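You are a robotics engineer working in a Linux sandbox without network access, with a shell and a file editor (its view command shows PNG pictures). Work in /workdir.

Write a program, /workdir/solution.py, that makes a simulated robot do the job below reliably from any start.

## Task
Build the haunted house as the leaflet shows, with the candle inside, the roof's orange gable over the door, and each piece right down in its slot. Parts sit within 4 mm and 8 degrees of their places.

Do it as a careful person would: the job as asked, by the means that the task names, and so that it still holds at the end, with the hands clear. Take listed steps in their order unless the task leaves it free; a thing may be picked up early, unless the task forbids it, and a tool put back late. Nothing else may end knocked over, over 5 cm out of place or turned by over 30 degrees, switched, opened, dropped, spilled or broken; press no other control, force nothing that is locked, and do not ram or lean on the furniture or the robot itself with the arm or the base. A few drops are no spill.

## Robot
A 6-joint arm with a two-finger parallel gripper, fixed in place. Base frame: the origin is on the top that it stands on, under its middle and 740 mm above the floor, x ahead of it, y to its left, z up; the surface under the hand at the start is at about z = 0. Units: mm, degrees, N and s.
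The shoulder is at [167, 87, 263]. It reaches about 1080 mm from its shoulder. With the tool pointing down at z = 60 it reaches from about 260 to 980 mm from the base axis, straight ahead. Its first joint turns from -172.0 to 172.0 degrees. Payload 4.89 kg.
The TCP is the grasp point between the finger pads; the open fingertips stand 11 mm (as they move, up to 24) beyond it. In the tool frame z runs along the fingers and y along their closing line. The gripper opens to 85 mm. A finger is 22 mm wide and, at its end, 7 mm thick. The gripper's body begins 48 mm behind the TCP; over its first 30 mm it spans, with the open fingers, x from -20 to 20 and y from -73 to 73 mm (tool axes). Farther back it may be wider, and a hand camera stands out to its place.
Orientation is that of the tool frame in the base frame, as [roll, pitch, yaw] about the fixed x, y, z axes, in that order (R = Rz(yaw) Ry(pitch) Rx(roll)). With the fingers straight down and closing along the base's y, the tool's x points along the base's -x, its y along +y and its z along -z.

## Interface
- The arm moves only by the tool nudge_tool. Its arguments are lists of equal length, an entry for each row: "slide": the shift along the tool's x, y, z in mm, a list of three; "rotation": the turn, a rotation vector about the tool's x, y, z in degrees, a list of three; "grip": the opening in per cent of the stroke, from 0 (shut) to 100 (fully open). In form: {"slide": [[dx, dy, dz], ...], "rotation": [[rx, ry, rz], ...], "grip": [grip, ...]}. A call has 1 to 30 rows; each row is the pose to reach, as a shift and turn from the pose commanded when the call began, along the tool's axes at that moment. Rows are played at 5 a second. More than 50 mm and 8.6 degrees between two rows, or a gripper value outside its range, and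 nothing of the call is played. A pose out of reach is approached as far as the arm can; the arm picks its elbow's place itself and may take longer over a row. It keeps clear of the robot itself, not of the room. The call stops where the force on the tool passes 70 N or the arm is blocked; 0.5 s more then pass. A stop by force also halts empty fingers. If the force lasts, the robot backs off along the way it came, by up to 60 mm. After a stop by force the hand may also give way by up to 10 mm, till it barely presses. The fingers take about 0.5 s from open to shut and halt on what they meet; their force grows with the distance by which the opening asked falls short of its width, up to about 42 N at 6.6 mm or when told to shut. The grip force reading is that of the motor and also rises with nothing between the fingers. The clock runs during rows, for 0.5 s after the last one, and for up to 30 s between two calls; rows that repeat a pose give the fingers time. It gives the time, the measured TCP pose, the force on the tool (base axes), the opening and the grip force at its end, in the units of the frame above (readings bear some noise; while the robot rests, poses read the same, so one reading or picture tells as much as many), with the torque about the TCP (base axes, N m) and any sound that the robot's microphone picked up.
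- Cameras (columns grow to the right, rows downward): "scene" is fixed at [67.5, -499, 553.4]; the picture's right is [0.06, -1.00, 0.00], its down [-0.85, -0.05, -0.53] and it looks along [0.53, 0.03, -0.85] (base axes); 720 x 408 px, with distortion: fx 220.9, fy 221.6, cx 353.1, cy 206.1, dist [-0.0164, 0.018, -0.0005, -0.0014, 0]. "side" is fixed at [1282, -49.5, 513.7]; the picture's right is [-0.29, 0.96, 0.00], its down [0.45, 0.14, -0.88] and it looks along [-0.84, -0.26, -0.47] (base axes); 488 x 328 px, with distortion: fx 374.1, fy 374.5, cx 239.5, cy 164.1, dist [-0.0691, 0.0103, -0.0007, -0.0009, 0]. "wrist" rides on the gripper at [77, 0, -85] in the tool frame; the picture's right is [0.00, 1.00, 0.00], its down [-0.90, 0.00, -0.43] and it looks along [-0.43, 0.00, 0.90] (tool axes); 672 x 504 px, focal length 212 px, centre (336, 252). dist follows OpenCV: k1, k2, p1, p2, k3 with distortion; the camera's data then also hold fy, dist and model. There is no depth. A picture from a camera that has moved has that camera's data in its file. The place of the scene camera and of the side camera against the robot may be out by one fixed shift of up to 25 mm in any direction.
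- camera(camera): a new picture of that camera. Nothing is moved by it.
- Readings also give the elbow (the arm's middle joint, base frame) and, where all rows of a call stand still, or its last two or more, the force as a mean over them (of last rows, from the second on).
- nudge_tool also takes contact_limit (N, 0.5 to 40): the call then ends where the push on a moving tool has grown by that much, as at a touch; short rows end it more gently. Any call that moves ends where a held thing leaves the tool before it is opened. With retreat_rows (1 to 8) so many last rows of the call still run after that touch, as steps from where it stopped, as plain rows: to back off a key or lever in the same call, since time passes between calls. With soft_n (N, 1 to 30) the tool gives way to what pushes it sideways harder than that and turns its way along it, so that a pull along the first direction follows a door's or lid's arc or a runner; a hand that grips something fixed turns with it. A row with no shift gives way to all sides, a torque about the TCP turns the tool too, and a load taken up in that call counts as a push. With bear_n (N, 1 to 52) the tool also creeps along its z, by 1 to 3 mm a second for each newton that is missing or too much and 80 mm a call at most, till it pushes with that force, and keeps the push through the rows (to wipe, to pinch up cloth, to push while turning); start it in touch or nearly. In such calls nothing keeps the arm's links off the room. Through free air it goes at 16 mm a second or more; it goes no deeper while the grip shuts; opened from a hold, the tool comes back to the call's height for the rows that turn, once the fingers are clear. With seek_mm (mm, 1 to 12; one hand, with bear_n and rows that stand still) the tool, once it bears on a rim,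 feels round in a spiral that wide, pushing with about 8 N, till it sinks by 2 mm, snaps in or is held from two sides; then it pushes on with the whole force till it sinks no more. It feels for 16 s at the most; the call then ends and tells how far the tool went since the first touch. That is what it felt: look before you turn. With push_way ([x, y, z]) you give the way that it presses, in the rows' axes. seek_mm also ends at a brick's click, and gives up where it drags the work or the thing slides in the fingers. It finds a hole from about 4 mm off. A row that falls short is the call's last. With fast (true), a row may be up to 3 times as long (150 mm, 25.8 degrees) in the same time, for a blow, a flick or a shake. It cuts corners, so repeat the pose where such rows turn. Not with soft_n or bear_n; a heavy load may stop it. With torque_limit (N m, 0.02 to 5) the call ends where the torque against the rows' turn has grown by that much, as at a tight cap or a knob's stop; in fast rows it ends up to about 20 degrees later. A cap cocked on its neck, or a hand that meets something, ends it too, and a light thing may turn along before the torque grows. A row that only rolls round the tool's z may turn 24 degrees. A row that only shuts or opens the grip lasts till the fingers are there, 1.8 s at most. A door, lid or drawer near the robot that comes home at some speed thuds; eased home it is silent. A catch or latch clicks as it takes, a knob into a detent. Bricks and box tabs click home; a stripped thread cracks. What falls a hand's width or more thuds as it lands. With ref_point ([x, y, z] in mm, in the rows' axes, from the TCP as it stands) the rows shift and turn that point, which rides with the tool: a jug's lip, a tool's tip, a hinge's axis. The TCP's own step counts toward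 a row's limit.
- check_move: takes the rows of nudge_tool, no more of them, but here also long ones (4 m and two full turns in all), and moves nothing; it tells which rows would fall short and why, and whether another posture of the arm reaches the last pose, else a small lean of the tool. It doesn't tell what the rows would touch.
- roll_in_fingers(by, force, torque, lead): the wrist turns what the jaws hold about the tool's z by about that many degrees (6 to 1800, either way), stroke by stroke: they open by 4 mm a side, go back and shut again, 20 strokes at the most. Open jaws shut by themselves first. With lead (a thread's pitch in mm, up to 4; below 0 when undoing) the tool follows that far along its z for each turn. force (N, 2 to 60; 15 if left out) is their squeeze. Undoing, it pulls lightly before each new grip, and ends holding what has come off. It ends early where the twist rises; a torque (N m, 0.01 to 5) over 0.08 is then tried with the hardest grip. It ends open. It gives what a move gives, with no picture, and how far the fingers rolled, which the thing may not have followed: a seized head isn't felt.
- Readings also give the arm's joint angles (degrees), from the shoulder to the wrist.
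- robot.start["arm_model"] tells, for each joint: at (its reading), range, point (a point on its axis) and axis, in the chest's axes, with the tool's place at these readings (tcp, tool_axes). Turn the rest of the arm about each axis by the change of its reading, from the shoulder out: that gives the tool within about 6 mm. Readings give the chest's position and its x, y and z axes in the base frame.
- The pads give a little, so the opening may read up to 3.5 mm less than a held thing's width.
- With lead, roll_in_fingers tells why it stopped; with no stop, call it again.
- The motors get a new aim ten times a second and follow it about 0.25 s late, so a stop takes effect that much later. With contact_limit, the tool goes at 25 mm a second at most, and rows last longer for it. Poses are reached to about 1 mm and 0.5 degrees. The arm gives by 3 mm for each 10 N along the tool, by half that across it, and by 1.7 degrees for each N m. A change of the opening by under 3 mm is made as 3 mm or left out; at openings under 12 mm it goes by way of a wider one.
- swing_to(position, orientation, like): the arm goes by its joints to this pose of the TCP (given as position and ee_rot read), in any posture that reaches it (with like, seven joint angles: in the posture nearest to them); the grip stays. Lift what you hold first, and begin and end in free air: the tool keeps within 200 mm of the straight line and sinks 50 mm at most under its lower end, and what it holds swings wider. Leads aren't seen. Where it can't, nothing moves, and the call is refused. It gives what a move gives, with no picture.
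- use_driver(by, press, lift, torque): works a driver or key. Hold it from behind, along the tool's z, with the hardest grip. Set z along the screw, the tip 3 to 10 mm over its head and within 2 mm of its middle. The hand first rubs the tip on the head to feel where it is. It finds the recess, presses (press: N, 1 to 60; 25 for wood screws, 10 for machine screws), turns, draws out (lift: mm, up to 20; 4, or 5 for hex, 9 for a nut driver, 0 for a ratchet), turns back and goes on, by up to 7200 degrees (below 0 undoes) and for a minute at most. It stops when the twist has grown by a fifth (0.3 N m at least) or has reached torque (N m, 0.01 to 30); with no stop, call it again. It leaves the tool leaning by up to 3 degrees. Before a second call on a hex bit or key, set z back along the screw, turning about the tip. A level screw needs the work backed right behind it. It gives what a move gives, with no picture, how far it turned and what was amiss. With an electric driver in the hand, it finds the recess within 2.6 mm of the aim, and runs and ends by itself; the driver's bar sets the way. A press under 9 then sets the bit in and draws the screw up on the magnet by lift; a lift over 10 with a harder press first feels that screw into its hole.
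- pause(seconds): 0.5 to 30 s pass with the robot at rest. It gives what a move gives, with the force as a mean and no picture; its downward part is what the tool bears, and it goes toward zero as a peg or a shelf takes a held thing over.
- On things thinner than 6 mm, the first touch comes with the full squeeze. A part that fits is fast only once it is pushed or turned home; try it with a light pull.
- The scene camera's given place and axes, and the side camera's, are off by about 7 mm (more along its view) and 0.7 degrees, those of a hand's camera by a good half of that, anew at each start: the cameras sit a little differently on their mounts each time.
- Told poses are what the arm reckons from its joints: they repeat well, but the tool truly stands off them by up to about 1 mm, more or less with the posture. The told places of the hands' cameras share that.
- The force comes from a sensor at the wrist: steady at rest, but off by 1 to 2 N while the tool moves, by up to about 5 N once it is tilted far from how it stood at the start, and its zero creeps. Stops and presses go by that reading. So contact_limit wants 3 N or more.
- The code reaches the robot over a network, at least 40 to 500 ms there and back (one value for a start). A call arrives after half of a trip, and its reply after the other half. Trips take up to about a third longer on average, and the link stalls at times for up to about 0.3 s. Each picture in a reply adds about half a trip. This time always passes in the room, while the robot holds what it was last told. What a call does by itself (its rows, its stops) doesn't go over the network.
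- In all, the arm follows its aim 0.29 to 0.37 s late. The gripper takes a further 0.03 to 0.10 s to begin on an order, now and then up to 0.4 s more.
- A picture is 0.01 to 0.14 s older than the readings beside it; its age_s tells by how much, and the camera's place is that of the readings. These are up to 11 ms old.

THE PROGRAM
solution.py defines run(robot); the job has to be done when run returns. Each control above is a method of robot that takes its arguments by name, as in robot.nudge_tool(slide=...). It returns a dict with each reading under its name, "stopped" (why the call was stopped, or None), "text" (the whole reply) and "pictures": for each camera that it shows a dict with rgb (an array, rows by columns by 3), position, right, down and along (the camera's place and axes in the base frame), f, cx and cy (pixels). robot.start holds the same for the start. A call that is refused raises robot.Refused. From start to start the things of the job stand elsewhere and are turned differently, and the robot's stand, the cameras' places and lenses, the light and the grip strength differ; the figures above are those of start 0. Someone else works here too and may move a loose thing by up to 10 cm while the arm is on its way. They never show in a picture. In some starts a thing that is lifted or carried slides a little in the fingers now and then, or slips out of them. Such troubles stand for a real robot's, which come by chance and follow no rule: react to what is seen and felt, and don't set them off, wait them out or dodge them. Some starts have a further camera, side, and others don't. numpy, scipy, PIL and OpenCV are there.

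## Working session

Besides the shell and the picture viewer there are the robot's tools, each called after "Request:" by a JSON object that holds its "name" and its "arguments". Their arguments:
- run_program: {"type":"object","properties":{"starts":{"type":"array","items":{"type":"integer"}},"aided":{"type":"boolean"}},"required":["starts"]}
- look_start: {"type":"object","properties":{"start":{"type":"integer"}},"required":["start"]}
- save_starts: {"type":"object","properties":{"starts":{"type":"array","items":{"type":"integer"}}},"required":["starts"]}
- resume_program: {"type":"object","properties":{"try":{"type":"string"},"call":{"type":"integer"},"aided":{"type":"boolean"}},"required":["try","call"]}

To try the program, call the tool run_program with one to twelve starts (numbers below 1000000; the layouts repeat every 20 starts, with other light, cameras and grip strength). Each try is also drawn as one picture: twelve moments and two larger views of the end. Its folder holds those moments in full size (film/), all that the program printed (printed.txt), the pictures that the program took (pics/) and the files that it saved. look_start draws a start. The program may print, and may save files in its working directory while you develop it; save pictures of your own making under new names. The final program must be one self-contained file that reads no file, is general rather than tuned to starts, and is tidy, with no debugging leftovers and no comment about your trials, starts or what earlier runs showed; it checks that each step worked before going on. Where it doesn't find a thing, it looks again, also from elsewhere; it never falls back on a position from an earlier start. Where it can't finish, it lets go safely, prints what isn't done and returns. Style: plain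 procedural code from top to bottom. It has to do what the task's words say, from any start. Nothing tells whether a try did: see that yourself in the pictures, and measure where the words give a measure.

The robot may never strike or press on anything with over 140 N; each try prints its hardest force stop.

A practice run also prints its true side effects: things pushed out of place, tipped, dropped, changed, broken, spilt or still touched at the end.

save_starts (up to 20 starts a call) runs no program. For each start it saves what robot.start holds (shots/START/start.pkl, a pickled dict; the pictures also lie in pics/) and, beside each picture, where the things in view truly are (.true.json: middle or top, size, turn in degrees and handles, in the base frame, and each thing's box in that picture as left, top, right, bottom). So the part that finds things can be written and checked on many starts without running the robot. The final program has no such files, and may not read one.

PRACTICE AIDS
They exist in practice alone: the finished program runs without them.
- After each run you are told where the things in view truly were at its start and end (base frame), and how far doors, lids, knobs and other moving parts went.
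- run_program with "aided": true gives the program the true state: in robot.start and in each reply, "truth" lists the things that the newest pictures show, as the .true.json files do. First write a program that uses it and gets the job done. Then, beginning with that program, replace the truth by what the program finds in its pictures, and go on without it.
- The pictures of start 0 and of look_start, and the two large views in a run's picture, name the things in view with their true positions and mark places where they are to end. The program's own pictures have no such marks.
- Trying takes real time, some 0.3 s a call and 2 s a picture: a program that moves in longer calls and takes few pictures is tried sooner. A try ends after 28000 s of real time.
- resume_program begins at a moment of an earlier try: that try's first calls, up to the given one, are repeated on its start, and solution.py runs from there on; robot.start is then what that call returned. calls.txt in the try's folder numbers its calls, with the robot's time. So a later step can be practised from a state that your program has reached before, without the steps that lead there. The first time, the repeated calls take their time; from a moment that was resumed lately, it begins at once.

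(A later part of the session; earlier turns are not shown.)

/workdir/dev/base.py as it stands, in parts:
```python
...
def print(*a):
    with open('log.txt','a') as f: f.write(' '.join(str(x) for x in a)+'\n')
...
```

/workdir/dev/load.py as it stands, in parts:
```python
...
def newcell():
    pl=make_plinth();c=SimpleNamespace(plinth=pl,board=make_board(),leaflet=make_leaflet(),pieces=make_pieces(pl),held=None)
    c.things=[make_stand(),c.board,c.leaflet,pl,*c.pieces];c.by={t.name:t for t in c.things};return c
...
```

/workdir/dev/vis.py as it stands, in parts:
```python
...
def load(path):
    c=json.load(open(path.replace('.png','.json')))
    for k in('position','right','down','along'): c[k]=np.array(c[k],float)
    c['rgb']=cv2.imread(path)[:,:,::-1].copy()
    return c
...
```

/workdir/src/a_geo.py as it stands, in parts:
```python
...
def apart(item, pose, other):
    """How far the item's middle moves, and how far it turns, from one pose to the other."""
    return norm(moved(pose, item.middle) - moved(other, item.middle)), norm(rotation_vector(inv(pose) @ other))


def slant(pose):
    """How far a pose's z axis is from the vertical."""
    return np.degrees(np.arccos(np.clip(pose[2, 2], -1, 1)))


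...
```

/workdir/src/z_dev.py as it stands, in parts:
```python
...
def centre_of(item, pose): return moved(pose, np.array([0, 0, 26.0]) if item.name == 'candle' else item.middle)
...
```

```bash
cd /workdir; export OMP_NUM_THREADS=1 OPENBLAS_NUM_THREADS=1; cat > dev/t23.py <<'E'
exec(open('/workdir/dev/load.py').read())
import pickle,collections
c=newcell();rows=pickle.load(open('/workdir/dev/holds.pkl','rb'))
E=collections.defaultdict(list)
def err(r,h):
    p=c.by[r['name']];P=r['tool']@h;d=r['tool'][:3,:3].T@(np.array(r['truth']['centre'])-centre_of(p,P))
    return np.array([d[0],d[2],slant(P)-r['truth']['tilt']])
for r in rows:
    if r['truth'] is None: continue
    if r['first']: base=err(r,r['h0'])*[1,1,0];continue
    p=c.by[r['name']];h0=r['h0'];d,a=apart(p,h0,r['coarse']);old=r['coarse'] if d>2.2 or a>3 else h0
    s=r['a'] if r['fa']>r['fb']+0.02 else r['b'];new=s@inv(r['s0'])@h0
    e=[err(r,h)-base for h in (h0,old,new)]
    slid=norm(e[0][:2])>2 or abs(e[0][2])>2.5
    key=r['name'].split()[-1]
    E[key,slid].append(np.abs(e))
    if len(sys.argv)>1 and (norm(e[2][:2])>2 or abs(e[2][2])>2.5 or norm(e[1][:2])>2 or abs(e[1][2])>2.5): print(r['run'],r['n'],key,*[x.round(1) for x in e],'%.2f %.2f %.2f'%(r['f0'],r['fa'],r['fb']))
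for k,v in sorted(E.items()):
    v=np.array(v);print(k,len(v),*['| %s %s'%(np.median(v[:,i],0).round(1),np.percentile(v[:,i],90,0).round(1)) for i in range(3)])
E
python dev/t23.py 1
```

```text
025_start60 103 fence [-0.2  0.3  8.6] [-0.2  0.3  8.6] [-0.6  2.6  6.8] 0.43 0.61 0.61
025_start64 72 chimney [ 2.9 -0.5  5.2] [ 2.9 -0.5  5.2] [1.4 1.1 4.7] 0.52 0.47 0.47
025_start64 73 chimney [3.  1.8 4.1] [ 2.8 -1.3  1.2] [ 1.9 -1.6  0.1] 0.52 0.69 0.57
026_start67 45 wall [ 0.1  0.2 -0.9] [ 0.1  0.2 -0.9] [ 2.6 -2.6  0.1] 0.28 0.15 0.15
026_start67 46 wall [  3.9   2.9 -10.9] [-0.1  2.6 -2.9] [ 0.9  1.  -0.9] 0.28 0.44 0.16
026_start67 47 wall [ 7.3  4.4 -1.8] [ 3.8  3.7 -5.8] [ 6.8 -0.  -5.2] 0.28 0.33 0.20
026_start67 177 trunk [0.  0.3 0.3] [0.  0.3 0.3] [2.3 0.1 4. ] 0.53 0.57 0.54
026_start67 211 gravestone [0.1 0.3 0.2] [0.1 0.3 0.2] [-1.6  1.7  2.7] 0.59 0.40 0.44
026_start67 258 ghost [-0.3  0.5 -0. ] [-0.3  0.5 -0. ] [-1.5  1.9  1.2] 0.57 0.56 0.56
026_start72 53 wall [ 4.   0.5 -5.7] [ 2.6 -1.3 -1.7] [ 0.8  0.8 -1. ] 0.63 0.48 0.17
026_start72 185 chimney [0.5 0.4 0.1] [0.5 0.4 0.1] [ 1.5 -1.3  1.3] 0.59 0.56 0.56
026_start72 216 crown [-0.2  0.6 -0.9] [-0.2  0.6 -0.9] [ 3.4 -2.9  4.8] 0.71 0.63 0.63
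026_start72 229 gravestone [-0.2 -0.1 -0.9] [-0.2 -0.1 -0.9] [-0.1 -1.   5.6] 0.70 0.61 0.61
027_start80 61 bat [-1.8  0.7 -0.7] [-1.8  0.7 -0.7] [-3.   1.7  3.8] 0.36 0.47 0.47
027_start82 88 roof [-0.9  3.   0.2] [-0.9  3.   0.2] [-0.9  0.5  0.3] 0.61 0.57 0.57
027_start82 102 bat [-0.7  0.2 -0.7] [-0.7  0.2 -0.7] [-1.6  1.   2.9] 0.32 0.34 0.40
027_start82 107 bat [0.2 0.6 0.2] [0.2 0.6 0.2] [-1.1  2.5  1.2] 0.33 0.22 0.18
027_start82 117 bat [-0.4 -0.3  0.1] [-0.4 -0.3  0.1] [-5.6  4.3  4.2] 0.40 0.46 0.46
027_start82 122 bat [ 0.2  1.  -0.8] [ 0.2  1.  -0.8] [-0.   0.6  6.4] 0.32 0.32 0.32
027_start82 129 chimney [-0.9 -0.3 -0.6] [-0.9 -0.3 -0.6] [ 0.  -2.2 -0.7] 0.45 0.53 0.53
027_start82 197 fence [0.2 0.2 0.1] [0.2 0.2 0.1] [-0.  -0.3 -2.8] 0.48 0.57 0.57
027_start82 203 fence [ 2.6  4.4 -0.9] [-0.4  0.4 -0.9] [-1.8  1.6  0.3] 0.54 0.45 0.20
027_start84 61 bat [ 0.1  0.4 -0.8] [ 2.1 -1.6 -0.8] [ 0.2  0.2 -0.8] 0.64 0.56 0.56
028_start103 148 fence [ 0.9  7.3 -0.6] [-1.1  1.3 -0.6] [-1.4  1.5 -0.7] 0.46 0.57 0.23
030_start142 148 fence [1.8 3.7 0.1] [-0.2 -1.3  0.1] [0.3 3.2 1.3] 0.47 0.28 0.32
030_start144 101 fence [-0.3 -1.8 -0.9] [-0.4  0.4  3.1] [ 0.3  0.2 -0.1] 0.51 0.57 0.58
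030_start144 106 fence [-0.3  2.2 -8.8] [-0.8 -0.7 -2.8] [-0.7 -1.9 -3.2] 0.78 0.62 0.31
030_start144 112 fence [-0.1  1.2 -2.8] [-0.1  1.2 -2.8] [-0.3  0.5  0.3] 0.67 0.45 0.47
030_start144 113 fence [ 0.4  1.  -2.7] [ 0.4  1.  -2.7] [ 0.7 -0.3 -1.8] 0.67 0.43 0.43
030_start145 91 fence [0.  0.1 0.2] [0.  0.1 0.2] [-1.2  1.6  2. ] 0.43 0.44 0.44
030_start152 61 chimney [0.1 4.2 0.1] [0.1 4.2 0.1] [-2.1  4.4  1. ] 0.39 0.48 0.36
030_start152 85 ghost [0.5 0.6 0.1] [0.5 0.6 0.1] [-0.8  2.2  0.4] 0.38 0.43 0.43
030_start155 95 fence [-0.1 -0.2  0.1] [-0.1 -0.2  0.1] [-1.7  1.9  2.1] 0.42 0.44 0.44
031_start142 50 roof [-0.9  0.7  0.2] [-0.9  0.7  0.2] [ 2.1 -0.5  2.1] 0.23 0.23 0.22
031_start142 118 fence [ 0.4 -0.2  0.2] [ 0.4 -0.2  0.2] [-1.   1.4  3.2] 0.46 0.51 0.51
031_start142 119 fence [ 0.4 -0.9 -2. ] [ 1.3 -1.  -5.9] [-0.7  1.4 -4.7] 0.46 0.50 0.50
031_start142 120 fence [ 0.3 -0.7 -2.1] [ 0.3 -0.7 -2.1] [-0.9  1.6 -3.6] 0.46 0.52 0.52
031_start142 121 fence [ 0.1 -2.  -3.8] [ 0.1 -2.  -3.8] [-1.1  1.2 -1.7] 0.46 0.52 0.50
031_start142 122 fence [-0.5 -2.1 -3.9] [-0.5 -2.1 -3.9] [-1.3  1.1 -3.6] 0.46 0.50 0.50
031_start142 123 fence [-1.1 -3.8 -8.8] [ 0.9 -0.8 -8.8] [ 0.2 -0.1 -2.6] 0.46 0.51 0.35
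031_start142 124 fence [-1.2 -4.  -8. ] [-0.2 -0.  -8. ] [-0.2  0.  -2.1] 0.46 0.49 0.27
031_start142 125 fence [-1.2 -4.1 -8. ] [ 0.8 -1.1 -8. ] [-0.1  0.  -2.6] 0.46 0.53 0.20
031_start142 126 fence [-1.2 -4.3 -8. ] [ 1.3 -1.3 -6. ] [ 0.4 -0.4 -0.4] 0.46 0.45 0.27
031_start142 127 fence [-1.  -4.7 -8. ] [ 1.5 -1.6 -6. ] [ 0.4 -0.5 -1.5] 0.46 0.52 0.21
031_start142 134 fence [0.3 0.1 0.2] [0.3 0.1 0.2] [-1.3  1.7  4.2] 0.43 0.54 0.54
031_start144 110 fence [-0.5  0.1 -0.8] [-0.5  0.1 -0.8] [ 0.  -1.  -3.8] 0.73 0.74 0.74
031_start152 165 ghost [ 0.6 -3.2 -7.7] [ 0.6 -3.2 -7.7] [ 3.7 -5.6 -7.8] 0.62 0.22 0.22
031_start152 166 ghost [ 0.5 -2.8 -6.9] [ 0.5 -2.8 -6.9] [ 2.6 -3.8 -5.8] 0.62 0.24 0.22
031_start152 167 ghost [ 0.2 -3.1 -6.8] [ 0.2 -3.1 -6.8] [ 2.4 -4.3 -6.9] 0.62 0.23 0.23
031_start166 103 fence [-0.4  0.5 -0.9] [0.4 0.5 2.9] [-0.4  0.7 -0.8] 0.56 0.57 0.57
031_start171 69 chimney [ 0.8 -1.8 -2. ] [ 0.8 -1.8 -2. ] [ 1.4 -2.3 -1.8] 0.48 0.49 0.49
031_start171 70 chimney [ 1.2 -1.3 -0.9] [ 1.2 -1.3 -0.9] [ 1.4 -1.6 -0.6] 0.48 0.53 0.53
031_start171 105 fence [ 0.4 -0.1  0.1] [ 0.4 -3.1  0.1] [-1.1  1.7  1.6] 0.42 0.41 0.44
('bat', np.False_) 8 | [0.4 0.4 0.7] [1.1 0.8 1.7] | [0.6 0.5 0.7] [1.9 1.2 1.7] | [1.3 0.9 2.4] [3.8 3.  4.9]
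('candle', np.False_) 30 | [0.2 0.3 0.8] [0.7 0.6 1.4] | [0.2 0.3 0.8] [0.7 0.6 1.4] | [0.3 0.3 0.6] [0.7 0.8 1. ]
('candle', np.True_) 2 | [ 0.4 11.8  1.4] [ 0.5 12.3  1.8] | [0.4 0.8 1.4] [0.5 1.  1.8] | [1.1 0.9 0.8] [1.1 1.2 1.2]
('chimney', np.False_) 37 | [0.3 0.4 0.8] [0.8 0.8 1.8] | [0.3 0.4 0.8] [0.8 0.8 1.8] | [0.5 0.6 0.6] [1.4 1.4 1.5]
('chimney', np.True_) 3 | [2.9 1.8 4.1] [3.  3.7 4.9] | [2.8 1.3 1.2] [2.9 3.6 4.4] | [1.9 1.6 1. ] [2.  3.8 3.9]
('crown', np.False_) 3 | [0.2 0.2 0.9] [0.2 0.5 0.9] | [0.2 0.2 0.9] [0.2 0.5 0.9] | [1.2 0.8 2. ] [2.9 2.5 4.2]
('fence', np.False_) 61 | [0.3 0.3 0.4] [0.8 0.8 0.9] | [0.3 0.3 0.4] [0.8 0.8 1. ] | [0.4 0.6 0.8] [1.1 1.6 2.4]
('fence', np.True_) 29 | [1.2 4.7 0.7] [2.5 7.6 8.1] | [0.5 0.9 1.9] [1.4 1.6 8. ] | [0.4 0.8 1.3] [1.3 1.7 2.7]
('ghost', np.False_) 36 | [0.3 0.4 0.2] [0.7 0.8 0.7] | [0.3 0.4 0.2] [0.7 0.8 0.7] | [0.4 0.5 0.3] [0.8 1.1 0.7]
('ghost', np.True_) 4 | [0.6 3.1 6.8] [1.2 4.1 7.5] | [0.5 2.9 6.8] [0.6 3.1 7.5] | [2.5 4.1 6.3] [3.4 5.2 7.5]
('gravestone', np.False_) 2 | [0.1 0.2 0.5] [0.1 0.3 0.8] | [0.1 0.2 0.5] [0.1 0.3 0.8] | [0.9 1.3 4.1] [1.4 1.6 5.3]
('roof', np.False_) 29 | [0.2 0.3 0.2] [0.7 0.7 0.7] | [0.2 0.3 0.2] [0.7 0.7 0.7] | [0.3 0.4 0.4] [1.1 0.8 0.7]
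('roof', np.True_) 3 | [0.6 6.4 0.2] [0.8 6.6 0.2] | [0.5 0.7 0.2] [0.8 2.5 0.2] | [0.3 0.5 0.3] [0.8 0.7 0.5]
('trunk', np.False_) 3 | [0.2 0.3 0.7] [0.2 0.5 0.8] | [0.2 0.3 0.7] [0.2 0.5 0.8] | [0.3 0.1 0.7] [1.9 1.  3.4]
('wall', np.False_) 21 | [0.4 0.3 0.2] [1.1 0.7 0.9] | [0.4 0.3 0.2] [1.1 0.7 0.9] | [0.3 0.6 0.2] [1.  1.4 0.8]
('wall', np.True_) 4 | [4.  3.6 3.7] [6.3 4.4 9.3] | [1.4 2.  2.3] [3.4 3.4 4.9] | [0.9 0.4 1. ] [5.  0.9 3.9]
```

```bash
cd /workdir; ls; wc -l src/*; cat build.py; cat src/a_geo.py src/b_kit.py
```

```text
build.py
dev
pics
runs
shots
show_true.py
solution.py
src
start0
  217 src/a_geo.py
  199 src/b_kit.py
  335 src/c_vision.py
  202 src/d_motion.py
  253 src/e_find.py
  393 src/f_build.py
   54 src/z_dev.py
 1653 total
import sys,glob,re
dev='dev' in sys.argv
s=''.join(open(f).read() for f in sorted(glob.glob('/workdir/src/[a-y]_*.py')))
if dev: s+=open('/workdir/src/z_dev.py').read()+'ALL=[p.name for p in make_pieces(None)]\n'+''.join(a+'\n' for a in sys.argv[2:])
else: s=''.join(l for l in s.splitlines(True) if '#dev' not in l)
open('/workdir/solution.py','w').write(s);compile(s,'solution','exec');print(len(s.splitlines()),'lines')
"""Builds the haunted house kit in the order of its leaflet.

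Every piece is found by matching a drawing of it to the wrist camera's pictures. A grip is
chosen that clears everything near by, the piece is lowered by feel, and its seat is checked
in a new picture. Lengths are in mm, angles in degrees, poses are 4 x 4 matrices.
"""
from contextlib import suppress
from functools import lru_cache
from itertools import islice, product
from types import SimpleNamespace

import cv2
import numpy as np
from numpy.linalg import inv, norm
from scipy.optimize import least_squares
from scipy.spatial.transform import Rotation


# ---------------------------------------------------------------- poses

def shift(x=0.0, y=0.0, z=0.0):
    pose = np.eye(4)
    pose[:3, 3] = x, y, z
    return pose


def turn(x=0.0, y=0.0, z=0.0):
    """The pose that turns by this rotation vector."""
    pose = np.eye(4)
    pose[:3, :3] = Rotation.from_rotvec([x, y, z], degrees=True).as_matrix()
    return pose


def rotation_vector(pose):
    return Rotation.from_matrix(pose[:3, :3]).as_rotvec(degrees=True)


def moved(pose, points):
    return points @ pose[:3, :3].T + pose[:3, 3]


def heading(pose):
    return np.degrees(np.arctan2(pose[1, 0], pose[0, 0]))


def apart(item, pose, other):
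    """How far the item's middle moves, and how far it turns, from one pose to the other."""
    return norm(moved(pose, item.middle) - moved(other, item.middle)), norm(rotation_vector(inv(pose) @ other))


def slant(pose):
    """How far a pose's z axis is from the vertical."""
    return np.degrees(np.arccos(np.clip(pose[2, 2], -1, 1)))


# ---------------------------------------------------------------- shapes

def mirrored(*half):
    """A symmetric outline from the x, z pairs of its right half."""
    half = np.reshape(half, (-1, 2)).astype(float)
    return np.vstack([half, half[half[:, 0] > 0][::-1] * [-1, 1]])


def oblong(x, y, length, width):
    return np.array([x, y]) + np.array([[-1, -1], [1, -1], [1, 1], [-1, 1]]) * [length / 2, width / 2]


def oval(x, y, length, width, corners=24):
    angles = np.arange(corners) * 2 * np.pi / corners
    return np.column_stack([x + length / 2 * np.cos(angles), y + width / 2 * np.sin(angles)])


def edge_samples(start, end, normals, spacing, round_only=False):
    """Points along an edge, each with its direction and the normals of the two faces beside it."""
    length = norm(end - start)
    count = max(1, round(length / spacing))
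    return [[*(start + (end - start) * (i + 0.5) / count), *(end - start) / length,
             *normals[0], *normals[1], round_only] for i in range(count)]


def mark(outline, level, axis, side, spacing=3):
    """The edges of something drawn on, or cut into, a face."""
    corners = np.insert(outline, axis, level, axis=1)
    normal = np.eye(3)[axis] * side
    return [sample for start, end in zip(corners, np.roll(corners, -1, axis=0))
            for sample in edge_samples(start, end, (normal, normal), spacing)]


def prism(outline, low, high, axis=1, spacing=3):
    """An outline drawn out along one axis, with its edges and a map of the distance from it."""
    if cv2.contourArea(outline.astype(np.float32), oriented=True) < 0:
        outline = outline[::-1]
    along = np.roll(outline, -1, axis=0) - outline
    sides = np.insert(along[:, ::-1] * [1, -1] / norm(along, axis=1)[:, None], axis, 0, axis=1)
    ends = [np.insert(outline, axis, level, axis=1) for level in (low, high)]
    edges = []
    for i, side in enumerate(sides):
        for corners, sign in zip(ends, (-1, 1)):
            edges += edge_samples(corners[i], corners[(i + 1) % len(sides)],
                                  (side, sign * np.eye(3)[axis]), spacing)
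        edges += edge_samples(ends[0][i], ends[1][i], (side, sides[i - 1]), spacing,
                              side @ sides[i - 1] > 0.85)
    origin = outline.min(axis=0) - 30
    inside = np.zeros((2 * np.ptp(outline, axis=0) + 121).astype(int)[::-1], np.uint8)
    cv2.fillPoly(inside, [np.round((outline - origin) * 32).astype(np.int32)], 1, shift=4)
    distance = (cv2.distanceTransform(1 - inside, cv2.DIST_L2, 5)
                - cv2.distanceTransform(inside, cv2.DIST_L2, 5) + inside) / 2
    corners = np.vstack(ends)
    return SimpleNamespace(axis=axis, origin=origin, distance=distance, edges=edges,
                           corners=corners, low=corners.min(axis=0), high=corners.max(axis=0))


def block(x, y, length, width, low, high, spacing=3):
    return prism(oblong(x, y, length, width), low, high, 2, spacing)


def solid_distance(solid, points):
    """How far points lie outside a prism; below 0 inside it."""
    flat = (np.delete(points, solid.axis, axis=-1) - solid.origin) * 2
    cell = np.clip(np.round(flat), 0, np.array(solid.distance.shape[::-1]) - 1).astype(int)
    across = solid.distance[cell[..., 1], cell[..., 0]] + np.maximum(norm(flat - cell, axis=-1) - 1, 0) / 2
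    depth = points[..., solid.axis]
    beyond = np.maximum(solid.low[solid.axis] - depth, depth - solid.high[solid.axis])
    return np.hypot(np.maximum(across, 0), np.maximum(beyond, 0)) + np.minimum(np.maximum(across, beyond), 0)


def thing(name, solids, marks=(), unpainted=(), also_found=(), **more):
    """A rigid thing made of prisms; its pose stays None until it has been seen."""
    edges = np.array([e for solid in solids for e in solid.edges] + list(marks))
    corners = np.vstack([solid.corners for solid in solids])
    low, high = corners.min(axis=0), corners.max(axis=0)
    inner = np.random.default_rng(0).uniform(low, high, (1500, 3))
    for patch in unpainted:
        inner = inner[solid_distance(patch, inner) > 1]
    inner = inner[np.min([solid_distance(solid, inner) for solid in solids], axis=0) < -1.2][:40]
    return SimpleNamespace(name=name, solids=solids, edges=edges, corners=corners, inner=inner, pose=None,
                           surface=np.vstack([edges[:, :3], corners]), middle=(low + high) / 2,
                           also_found=also_found, **more)


def placed(item, pose):
    """A copy of a thing at another pose."""
    return SimpleNamespace(**{**vars(item), "pose": pose})


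def grounded(piece, attitude):
    """The piece in this attitude, resting on the table with its middle over the origin."""
    x, y, _ = moved(attitude, piece.middle)
    return shift(-x, -y, -moved(attitude, piece.corners)[:, 2].min()) @ attitude


def distance_to(item, points):
    local = moved(inv(item.pose), points)
    return np.min([solid_distance(solid, local) for solid in item.solids], axis=0)


def gap_between(mover, items, enough):
    """The least gap between a thing and these others, up to `enough`."""
    own, least = moved(mover.pose, mover.surface), enough
    for item in items:
        theirs = moved(item.pose, item.surface)
        for body, bounds, points in ((item, theirs, own), (mover, own, theirs)):
            near = ((points > bounds.min(axis=0) - enough) & (points < bounds.max(axis=0) + enough)).all(axis=1)
            if near.any():
                least = min(least, distance_to(body, points[near]).min())
    return least


def clearance(mover, items, enough=30.0):
    """The least gap between a thing and the others or the table, up to `enough`."""
    return min(gap_between(mover, items, enough), moved(mover.pose, mover.corners)[:, 2].min())


def open_share(items, points, eye):
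    """How much of the way from the eye to each point these things leave open, from 0 to 1."""
    share = np.ones(len(points))
    for item in items:
        start, way = moved(inv(item.pose), eye), (points - eye) @ item.pose[:3, :3] + 1e-9
        for solid in item.solids:
            bounds = np.sort([(solid.low + 0.3 - start) / way, (solid.high - 0.3 - start) / way], axis=0)
            enter, leave = np.maximum(bounds[0].max(axis=1), 0), np.minimum(bounds[1].min(axis=1), share)
            near = np.flatnonzero(enter < leave)
            steps = np.linspace(enter[near], leave[near], 26)[1:-1]
            inside = solid_distance(solid, start + steps[..., None] * way[near]) < -0.3
            share[near] = np.where(inside, steps, share[near]).min(axis=0)
    return share


def hidden(items, points, eye):
    return open_share(items, points, eye) < 1


def fingertip(opening):
    """How far the fingertips stand beyond the TCP at this opening."""
    return np.sqrt(57.5 ** 2 - (opening / 2 - 5.7) ** 2) - 33


@lru_cache(maxsize=None)
def hand(opening):
    """The gripper with its camera and the wrist, in the tool's frame."""
    y, z = opening / 2, fingertip(opening)
    pad = np.array([[y, z], [y + 7.5, z], [y + 9, z - 38], [y, z - 38]])
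    links = np.array([[y + 1, z - 38], [y + 26, z - 39], [y + 32, z - 46], [66 + y / 7, -78],
                      [60 + y / 7, -92], [5, -92], [5, -72]])
    solids = [prism(pad * [side, 1], -11, 11, 0) for side in (-1, 1)]
    solids += [prism(links * [side, 1], -17, 17, 0, 6) for side in (-1, 1)]
    solids += [block(0, 0, 40, 60, -110, -50, 6), block(-42, 0, 22, 54, -128, -92, 6),
               block(80, 0, 32, 46, -124, -88, 6), block(50, 0, 30, 14, -140, -106, 6),
               prism(oval(0, 0, 78, 78), -200, -110, 2, 12),
               prism(oval(0, 0, 116, 116), -300, -200, 2, 20)]
    return thing("hand", solids)


@lru_cache(maxsize=None)
def jaws(opening):
    """The part of the hand that its own camera sees."""
    return thing("jaws", hand(opening).solids[:5])


# ---------------------------------------------------------------- the kit
# A piece's frame has z up and x along its face, with the origin in the middle of the edge it stands on.
# The plinth's and the board's frames have x to the right and y to the back, seen from the door.

THICK = 5.0
BOARD_TOP, HOLDER_TOP, PLINTH_TOP = 6.0, 18.0, 24.0
FLIP = turn(x=180)


def grips(width, frame, leans, bite, cost=0, yaws=(0, 180)):
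    """Ways to pinch along a frame's y axis, the fingertips reaching `bite` beyond its origin."""
    return [SimpleNamespace(width=width, cost=cost, sink=0, exact=True,
                            pose=frame @ turn(z=yaw) @ FLIP @ turn(y=lean) @ shift(z=bite - fingertip(width)))
            for lean in leans for yaw in yaws]


def by_faces(*points):
    """Grips on both faces of a flat piece, from all round; the first point is the preferred one."""
    return [grip for i, (x, z) in enumerate(points)
            for grip in grips(THICK, shift(x, 0, z), range(0, 360, 15 if i else 10), 14, 25 * bool(i))]


def by_edges(width, z, spin=0, cost=40):
    """Grips across a flat piece, from all round."""
    return grips(width, shift(z=z) @ turn(y=spin) @ turn(z=90), range(0, 360, 15), 11, cost)


def by_rim(sheet):
    """Grips on both faces all along a flat piece's rim, for when it has come to lie anyhow."""
    rim = [edge for edge in sheet.edges if edge[1] > 2][::6]
    return [grip for x, _, z, _, _, _, out, _, up, *_ in rim
            for leans, bite, cost in (((0, 30, -30, 60, -60), 14, 260), ((0,), 7, 420))
            for grip in grips(THICK, shift(x, 0, z) @ turn(y=np.degrees(np.arctan2(out, up))) @ shift(z=-bite / 2),
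                              leans, bite / 2, cost)]


def opposite_edges(sheet, pad):
    """Where pads this wide can pinch a flat piece's rim: frames with their widths and lengths of contact."""
    steps = np.arange(-90, 91)
    grid = np.array([[[x, 0, z] for z in steps] for x in steps])
    for spin in range(0, 180, 15):
        frame = shift(*(sheet.low + sheet.high) / 2) @ turn(y=spin)
        inside = solid_distance(sheet, moved(frame, grid)) < 0
        for middle in range(pad // 2, len(steps) - pad // 2, 5):
            band = inside[:, middle - pad // 2:middle + pad // 2 + 1]
            filled = np.flatnonzero(band.any(axis=1))
            gaps = np.diff(filled, prepend=-99, append=999) > 15
            for left, right in product(filled[gaps[:-1]], filled[gaps[1:]]):
                sides = band[left:left + 2].any(axis=0), band[right - 1:right + 1].any(axis=0)
                contact = (sides[0] & sides[1])[1:-1].sum()
                if 8 < right - left < 78 and contact > 1 and all(side.sum() > 6 or not side[::pad].any() for side in sides):
                    yield frame @ shift((left + right) / 2 - 90, 0, middle - 90) @ turn(z=90), right - left + 1, contact


def off_a_surface(sheet):
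    """Shallow grips across a flat piece, with the ends of the pads or, leaning, with a corner of each."""
    ways = []
    for pad, leans in ((22, (0,)), (10, (30, -30, 45, -45, 57, -57))):
        for frame, width, contact in opposite_edges(sheet, pad):
            square = abs(frame[:3, 1]).max() > 0.999 and contact > 5
            cost = 60 + 0.6 * norm(frame[:3, 3] - (sheet.low + sheet.high) / 2) + 8 * max(9 - contact, 0)
            for face, lean, yaw in product((90, -90), leans if square or pad == 22 or contact == 9 else (), (0, 180)):
                pose = (frame @ turn(y=face) @ shift(z=-THICK / 2) @ turn(z=yaw) @ FLIP @ turn(y=lean)
                        @ shift(11 * np.sign(lean), 0, -fingertip(width)))
                ways.append(SimpleNamespace(width=width, sink=4, cost=cost + 100 * (not square), exact=square, pose=pose))
    return ways


def flat(name, colour, outline, drawn, grips, stands=(), pinched=None, **more):
    """A piece cut from plywood and painted alike on both faces; `pinched` is its rim as the pads meet it."""
    sheet = prism(outline, -THICK / 2, THICK / 2, spacing=2.5)
    rim = sheet if pinched is None else prism(pinched, -THICK / 2, THICK / 2)
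    marks = [e for side in (-1, 1) for shape in drawn for e in mark(shape, side * THICK / 2, 1, side)]
    return thing(name, [sheet], marks, [prism(shape, -9, 9) for shape in drawn], colour=colour, flat=True,
                 alike=[np.eye(4), turn(z=180)], rests=[turn(x=90), turn(x=-90), *stands],
                 grips=grips + by_rim(sheet) + off_a_surface(rim), **more)


def make_plinth():
    slots = [(-66, -13, 16.4), (-14, -13, 16.4), (-66, 63, 16.4), (-14, 63, 16.4), (79, 35, 18.4),
             (60, -34, 14.4), (100, -66, 22.4), (-88, -68, 30.4), (8, -68, 30.4)]
    drawn = [oblong(x, y, length, 5.4) for x, y, length in slots] + [oval(-40, 25, 38, 38)]
    drawn += [oval(x, y, 14, 12, 12) for x, y in ((-40.5, -26.4), (-37.5, -42.1), (-40.5, -57.8), (-37.5, -73.4))]
    return thing("plinth", [block(0, 0, 250, 170, BOARD_TOP, PLINTH_TOP, 5)],
                 [e for shape in drawn for e in mark(shape, PLINTH_TOP, 2, 1, 4)], colour=(74, 79, 63),
                 flat=False, rests=[np.eye(4)])


def make_board():
    """The board with the holders that the flat pieces are supplied in."""
    holders = [(-215, 135, 82), (-360, 135, 82), (-215, 50, 60), (-360, 50, 60), (-190, -30, 44), (-285, -30, 44),
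               (-375, -30, 36), (205, -40, 23), (300, -40, 28), (375, 130, 32), (375, 40, 36)]
    solids = [block(x, y, length, 19, BOARD_TOP, HOLDER_TOP, 5) for x, y, length in holders]
    solids += [block(-290, -95, 23, 23, BOARD_TOP, HOLDER_TOP, 5), block(0, 20, 860, 320, 0, BOARD_TOP, 10)]
    return thing("board", solids, colour=None)


def make_leaflet():
    """The room to leave for the leaflet on its easel behind the board, and for the wall behind that."""
    return thing("leaflet", [prism(np.array([[192.0, 0], [390, 0], [390, 270]]), -215, 265, 0, 12),
                             prism(oblong(440, 350, 100, 700), -800, 800, 0, 200)], colour=None)


def make_stand():
    """The robot's own stand, foot and mast, in the base frame."""
    solids = [block(7.5, -42.5, 285, 345, 74, 100, 10), prism(oval(0, 0, 230, 230), 0, 74, 2, 30),
              prism(oval(60, 0, 150, 150), 100, 200, 2, 30), prism(oval(-95, -175, 60, 60, 12), 100, 800, 2, 30)]
    return placed(thing("stand", solids, colour=(60, 60, 62)), np.eye(4))


def make_pieces(plinth):
    """The pieces in the leaflet's order. Each has a seat on its base, and holders that it fits, its own first."""
    gable = (0, 135.4, 37, 95, 39.5, 82, 40.3, 74, 40.3, 39, 45.7, 39, 45.7, 84.8, 56, 73.5, 56, 0,
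             34, 0, 34, -8.4, 32, -11.4, 20, -11.4, 18, -8.4, 18, 0)
    gable_grips = by_faces((0, 97), (0, 62), (-28, 22), (28, 22)) + by_edges(76, 93) + by_edges(76, 99)
    gable_holders = [shift(-215, 135, HOLDER_TOP), shift(-360, 135, HOLDER_TOP)]
    rails = [shift(-215, 50, BOARD_TOP), shift(-360, 50, BOARD_TOP)]
    candle = thing("candle", [prism(oval(0, 0, 36, 36), 0, 33.3, 2), prism(oval(0, 0, 6, 6, 12), 39, 48, 2)],
                   colour=(215, 200, 167), flat=False, alike=[turn(z=z) for z in range(0, 360, 90)],
                   rests=[np.eye(4)], also_found=[turn(y=90)], base=plinth, seat=shift(-40, 25, 12), holders=[],
                   grips=grips(36, shift(z=26), (0,), 8.5, 0, range(0, 360, 15))
                   + grips(36, shift(z=17), (-135, -90, -45, 45, 90, 135), 8, 20, range(0, 360, 15)))
    door_wall = flat("door wall", (74, 46, 90), mirrored(*gable, 12, 0, 12, 37, 0, 48),
                     [oval(0, 76, 24, 24), oblong(-26, 30, 14, 22), oblong(26, 30, 14, 22)],
                     base=plinth, seat=shift(-40, -13, PLINTH_TOP), holders=gable_holders, grips=gable_grips)
    window_wall = flat("window wall", (90, 85, 86), mirrored(*gable), [oblong(0, 45, 26, 38)],
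                       base=plinth, seat=shift(-40, 63, PLINTH_TOP), holders=gable_holders[::-1], grips=gable_grips)
    side_walls = [flat(f"{side} wall", (63, 84, 37),
                       mirrored(52, 78, 52, 0, 44, 0, 40.7, 6, 40.7, 39, 35.3, 39, 35.3, 6, 32, 0),
                       [oblong(-16, 39.5, 16, 26), oblong(16, 39.5, 16, 26)],
                       base=plinth, seat=shift(x, 25, PLINTH_TOP) @ turn(z=-90),
                       holders=[rail @ stood for rail in rails[::order]
                                for stood in (np.eye(4), shift(-39, 0, 52) @ turn(y=90), shift(39, 0, 52) @ turn(y=-90))],
                       stands=[np.eye(4), turn(y=90), turn(y=-90)],
                       grips=by_faces((0, 46), (-20, 50), (20, 50), (0, 28)) + by_edges(78, 39, 90))
                  for side, x, order in (("right", 3, 1), ("left", -83, -1))]
    panels = [shift(48 * side, y, 24) @ turn(y=48 * side) @ turn(x=90) for side in (-1, 1) for y in (-32, 0, 32)]
    roof = thing("roof", [prism(mirrored(9, 91.6, 9, 71, 73, 0, 66.5, 0, 0, 73.5), -58, 58, spacing=4)],
                 mark(oblong(0, 36, 9.4, 9.4), 91.6, 2, 1) + mark(oblong(0, -40, 9.4, 5.4), 91.6, 2, 1)
                 + [e for side in (-1, 1) for e in mark(mirrored(0, 73.5, 20, 51.5), 58 * side, 1, side)],
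                 colour=(45, 42, 43), flat=False, alike=[np.eye(4)],
                 rests=[np.eye(4), turn(x=90), turn(x=-90), turn(y=125), turn(y=-125)],
                 base=plinth, seat=shift(-40, 25, 84.3), holders=[],
                 grips=grips(18, shift(z=83) @ turn(z=90), range(-30, 31, 10), 9.5)
                 + [grip for y in (-35, 35) for grip in grips(18, shift(0, y, 83) @ turn(z=90), range(-90, 91, 15), 2, 40)]
                 + [grip for panel in panels for grip in grips(THICK, panel, range(0, 360, 15), 10, 40)])
    bat = flat("bat", (40, 36, 37),
               mirrored(0, 35, 2, 35, 4, 40, 6, 32, 8, 30, 19, 38, 35, 34, 33, 21, 26, 22, 20, 17, 13, 20, 6.5, 15,
                        6, 0, 4.5, 0, 4.5, -6, 3, -9), [oval(x, 26.5, 4.4, 4.4, 8) for x in (-2.6, 2.6)],
               base=roof, seat=shift(0, -40, 91.6), holders=[shift(205, -40, HOLDER_TOP)],
               grips=by_faces((0, 22), (-18, 27), (18, 27)) + by_edges(69, 28) + by_edges(12, 5))
    stripes = [e for side in (-1, 1) for z in (8, 17.5, 27) for e in mark(oblong(0, z, 19, 4.7), 10 * side, 0, side)]
    chimney = thing("chimney", [block(0, 0, 24.6, 24.6, 30.6, 35.5), block(0, 0, 20, 20, 0, 30.6),
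                                block(0, 0, 9, 9, -10, 0)],
                    stripes, colour=(134, 66, 50), flat=False, alike=[np.eye(4), turn(z=180)],
                    rests=[turn(y=85.5) @ turn(z=z) for z in range(0, 360, 90)], also_found=[np.eye(4), np.eye(4), FLIP],
                    base=roof, seat=shift(0, 36, 91.6), holders=[shift(-290, -95, HOLDER_TOP) @ turn(z=z) for z in (0, 90)],
                    grips=[grip for width, z, leans, bite, cost in (
                        (24.6, 26, (0, 15, -15), 14, 0), (24.6, 32, range(0, 360, 15), 3, 30),
                        (20, 15, (90, -90), 7, 30), (20, 12, range(60, 301, 15), 1, 60), (20, 15, (90, -90), -3, 160),
                        (9, -12, (90, -90), 4, 200))
                        for grip in grips(width, shift(z=z), leans, bite, cost, range(0, 360, 90))]
                    + grips(45.5, shift(z=12.75) @ turn(x=90), range(0, 360, 30), 5, 120))
    trunk = flat("trunk", (70, 48, 31),
                 mirrored(2.7, 37, 2.7, 68, 5, 73, 10, 72, 11, 65, 22, 66, 28, 86, 34, 84, 30, 64, 41, 62, 40, 55,
                          25, 56, 11, 50, 11, 16, 17, 0, 9, 0, 9, -8.4, 7, -11.4), [],
                 base=plinth, seat=shift(79, 35, PLINTH_TOP), holders=[shift(375, 130, HOLDER_TOP)],
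                 grips=by_faces((0, 40), (0, 14), (-22, 61), (22, 61)) + by_edges(22, 32))
    crown = flat("crown", (105, 78, 46),
                 mirrored(0, 124, 5, 120, 7.5, 82.5, 18.7, 85.3, 22.5, 105, 28.5, 104, 27, 86, 39, 84.5, 38, 78,
                          23, 78, 10, 66, 11, 13, 17, 0, 4.5, 0, 2.7, 3, 2.7, 37), [],
                 base=plinth, seat=shift(79, 35, PLINTH_TOP) @ turn(z=-90),
                 holders=[shift(375, 40, BOARD_TOP), *rails],
                 grips=by_faces((0, 100), (0, 72), (0, 45), (0, 18)) + by_edges(20.5, 52) + by_edges(21, 30))
    gravestone = flat("gravestone", (110, 105, 100),
                      mirrored(0, 42, 6, 40.8, 11.3, 37.3, 14.8, 32, 16, 26, 16, 0, 11, 0, 11, -8.4, 9, -11.4),
                      [mirrored(2, 34.5, 2, 28.5, 7.5, 28.5, 7.5, 24.5, 2, 24.5, 2, 11)],
                      base=plinth, seat=shift(100, -66, PLINTH_TOP), holders=[shift(-375, -30, HOLDER_TOP)],
                      grips=by_faces((0, 22), (0, 30), (0, 5)) + by_edges(32, 22) + by_edges(32, 12))
    ghost = flat("ghost", (156, 150, 135),
                 mirrored(0, 56, 5.4, 55, 10, 52, 13, 47.4, 14, 42, 14, 29.5, 19, 32, 21, 28.5, 14.3, 18.5,
                          17, 0, 7, 0, 7, -8.4, 5, -11.4), [oval(x, z, 5, 7, 8) for x, z in ((-5, 41), (5, 41), (0, 31))],
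                 pinched=mirrored(0, 56, 5.4, 55, 10, 52, 13, 47.4, 19, 32, 21, 28.5, 17, 0, 7, 0, 7, -8.4, 5, -11.4),
                 base=plinth, seat=shift(60, -34, PLINTH_TOP), holders=[shift(300, -40, HOLDER_TOP), *trunk.holders],
                 grips=by_faces((-4, 40), (4, 40), (0, 28), (0, 10)) + by_edges(41, 28))
    fence_holders = [shift(-190, -30, HOLDER_TOP), shift(-285, -30, HOLDER_TOP)]
    fences = [flat(f"{side} fence", (141, 71, 26),
                   mirrored(0, 41, 4, 35, 4, 29, 9, 29, 9, 35, 13, 41, 17, 35, 17, 29, 22, 29, 22, 35, 26, 41,
                            30, 35, 30, 0, 15, 0, 15, -8.4, 13, -11.4),
                   [oblong(x, 15, 5, 15) for x in (-19.5, -6.5, 6.5, 19.5)],
                   base=plinth, seat=shift(x, -68, PLINTH_TOP), holders=fence_holders[::order],
                   grips=by_faces((0, 21), (-16, 21), (16, 21)) + by_edges(60, 19, cost=0))
              for side, x, order in (("right", 8, 1), ("left", -88, -1))]
    pieces = [candle, door_wall, window_wall, *side_walls, roof, bat, chimney, trunk, crown, gravestone, ghost, *fences]
    for piece in pieces:
        piece.rests, piece.also_found = ([grounded(piece, way) for way in ways] for ways in (piece.rests, piece.also_found))
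    return pieces
```

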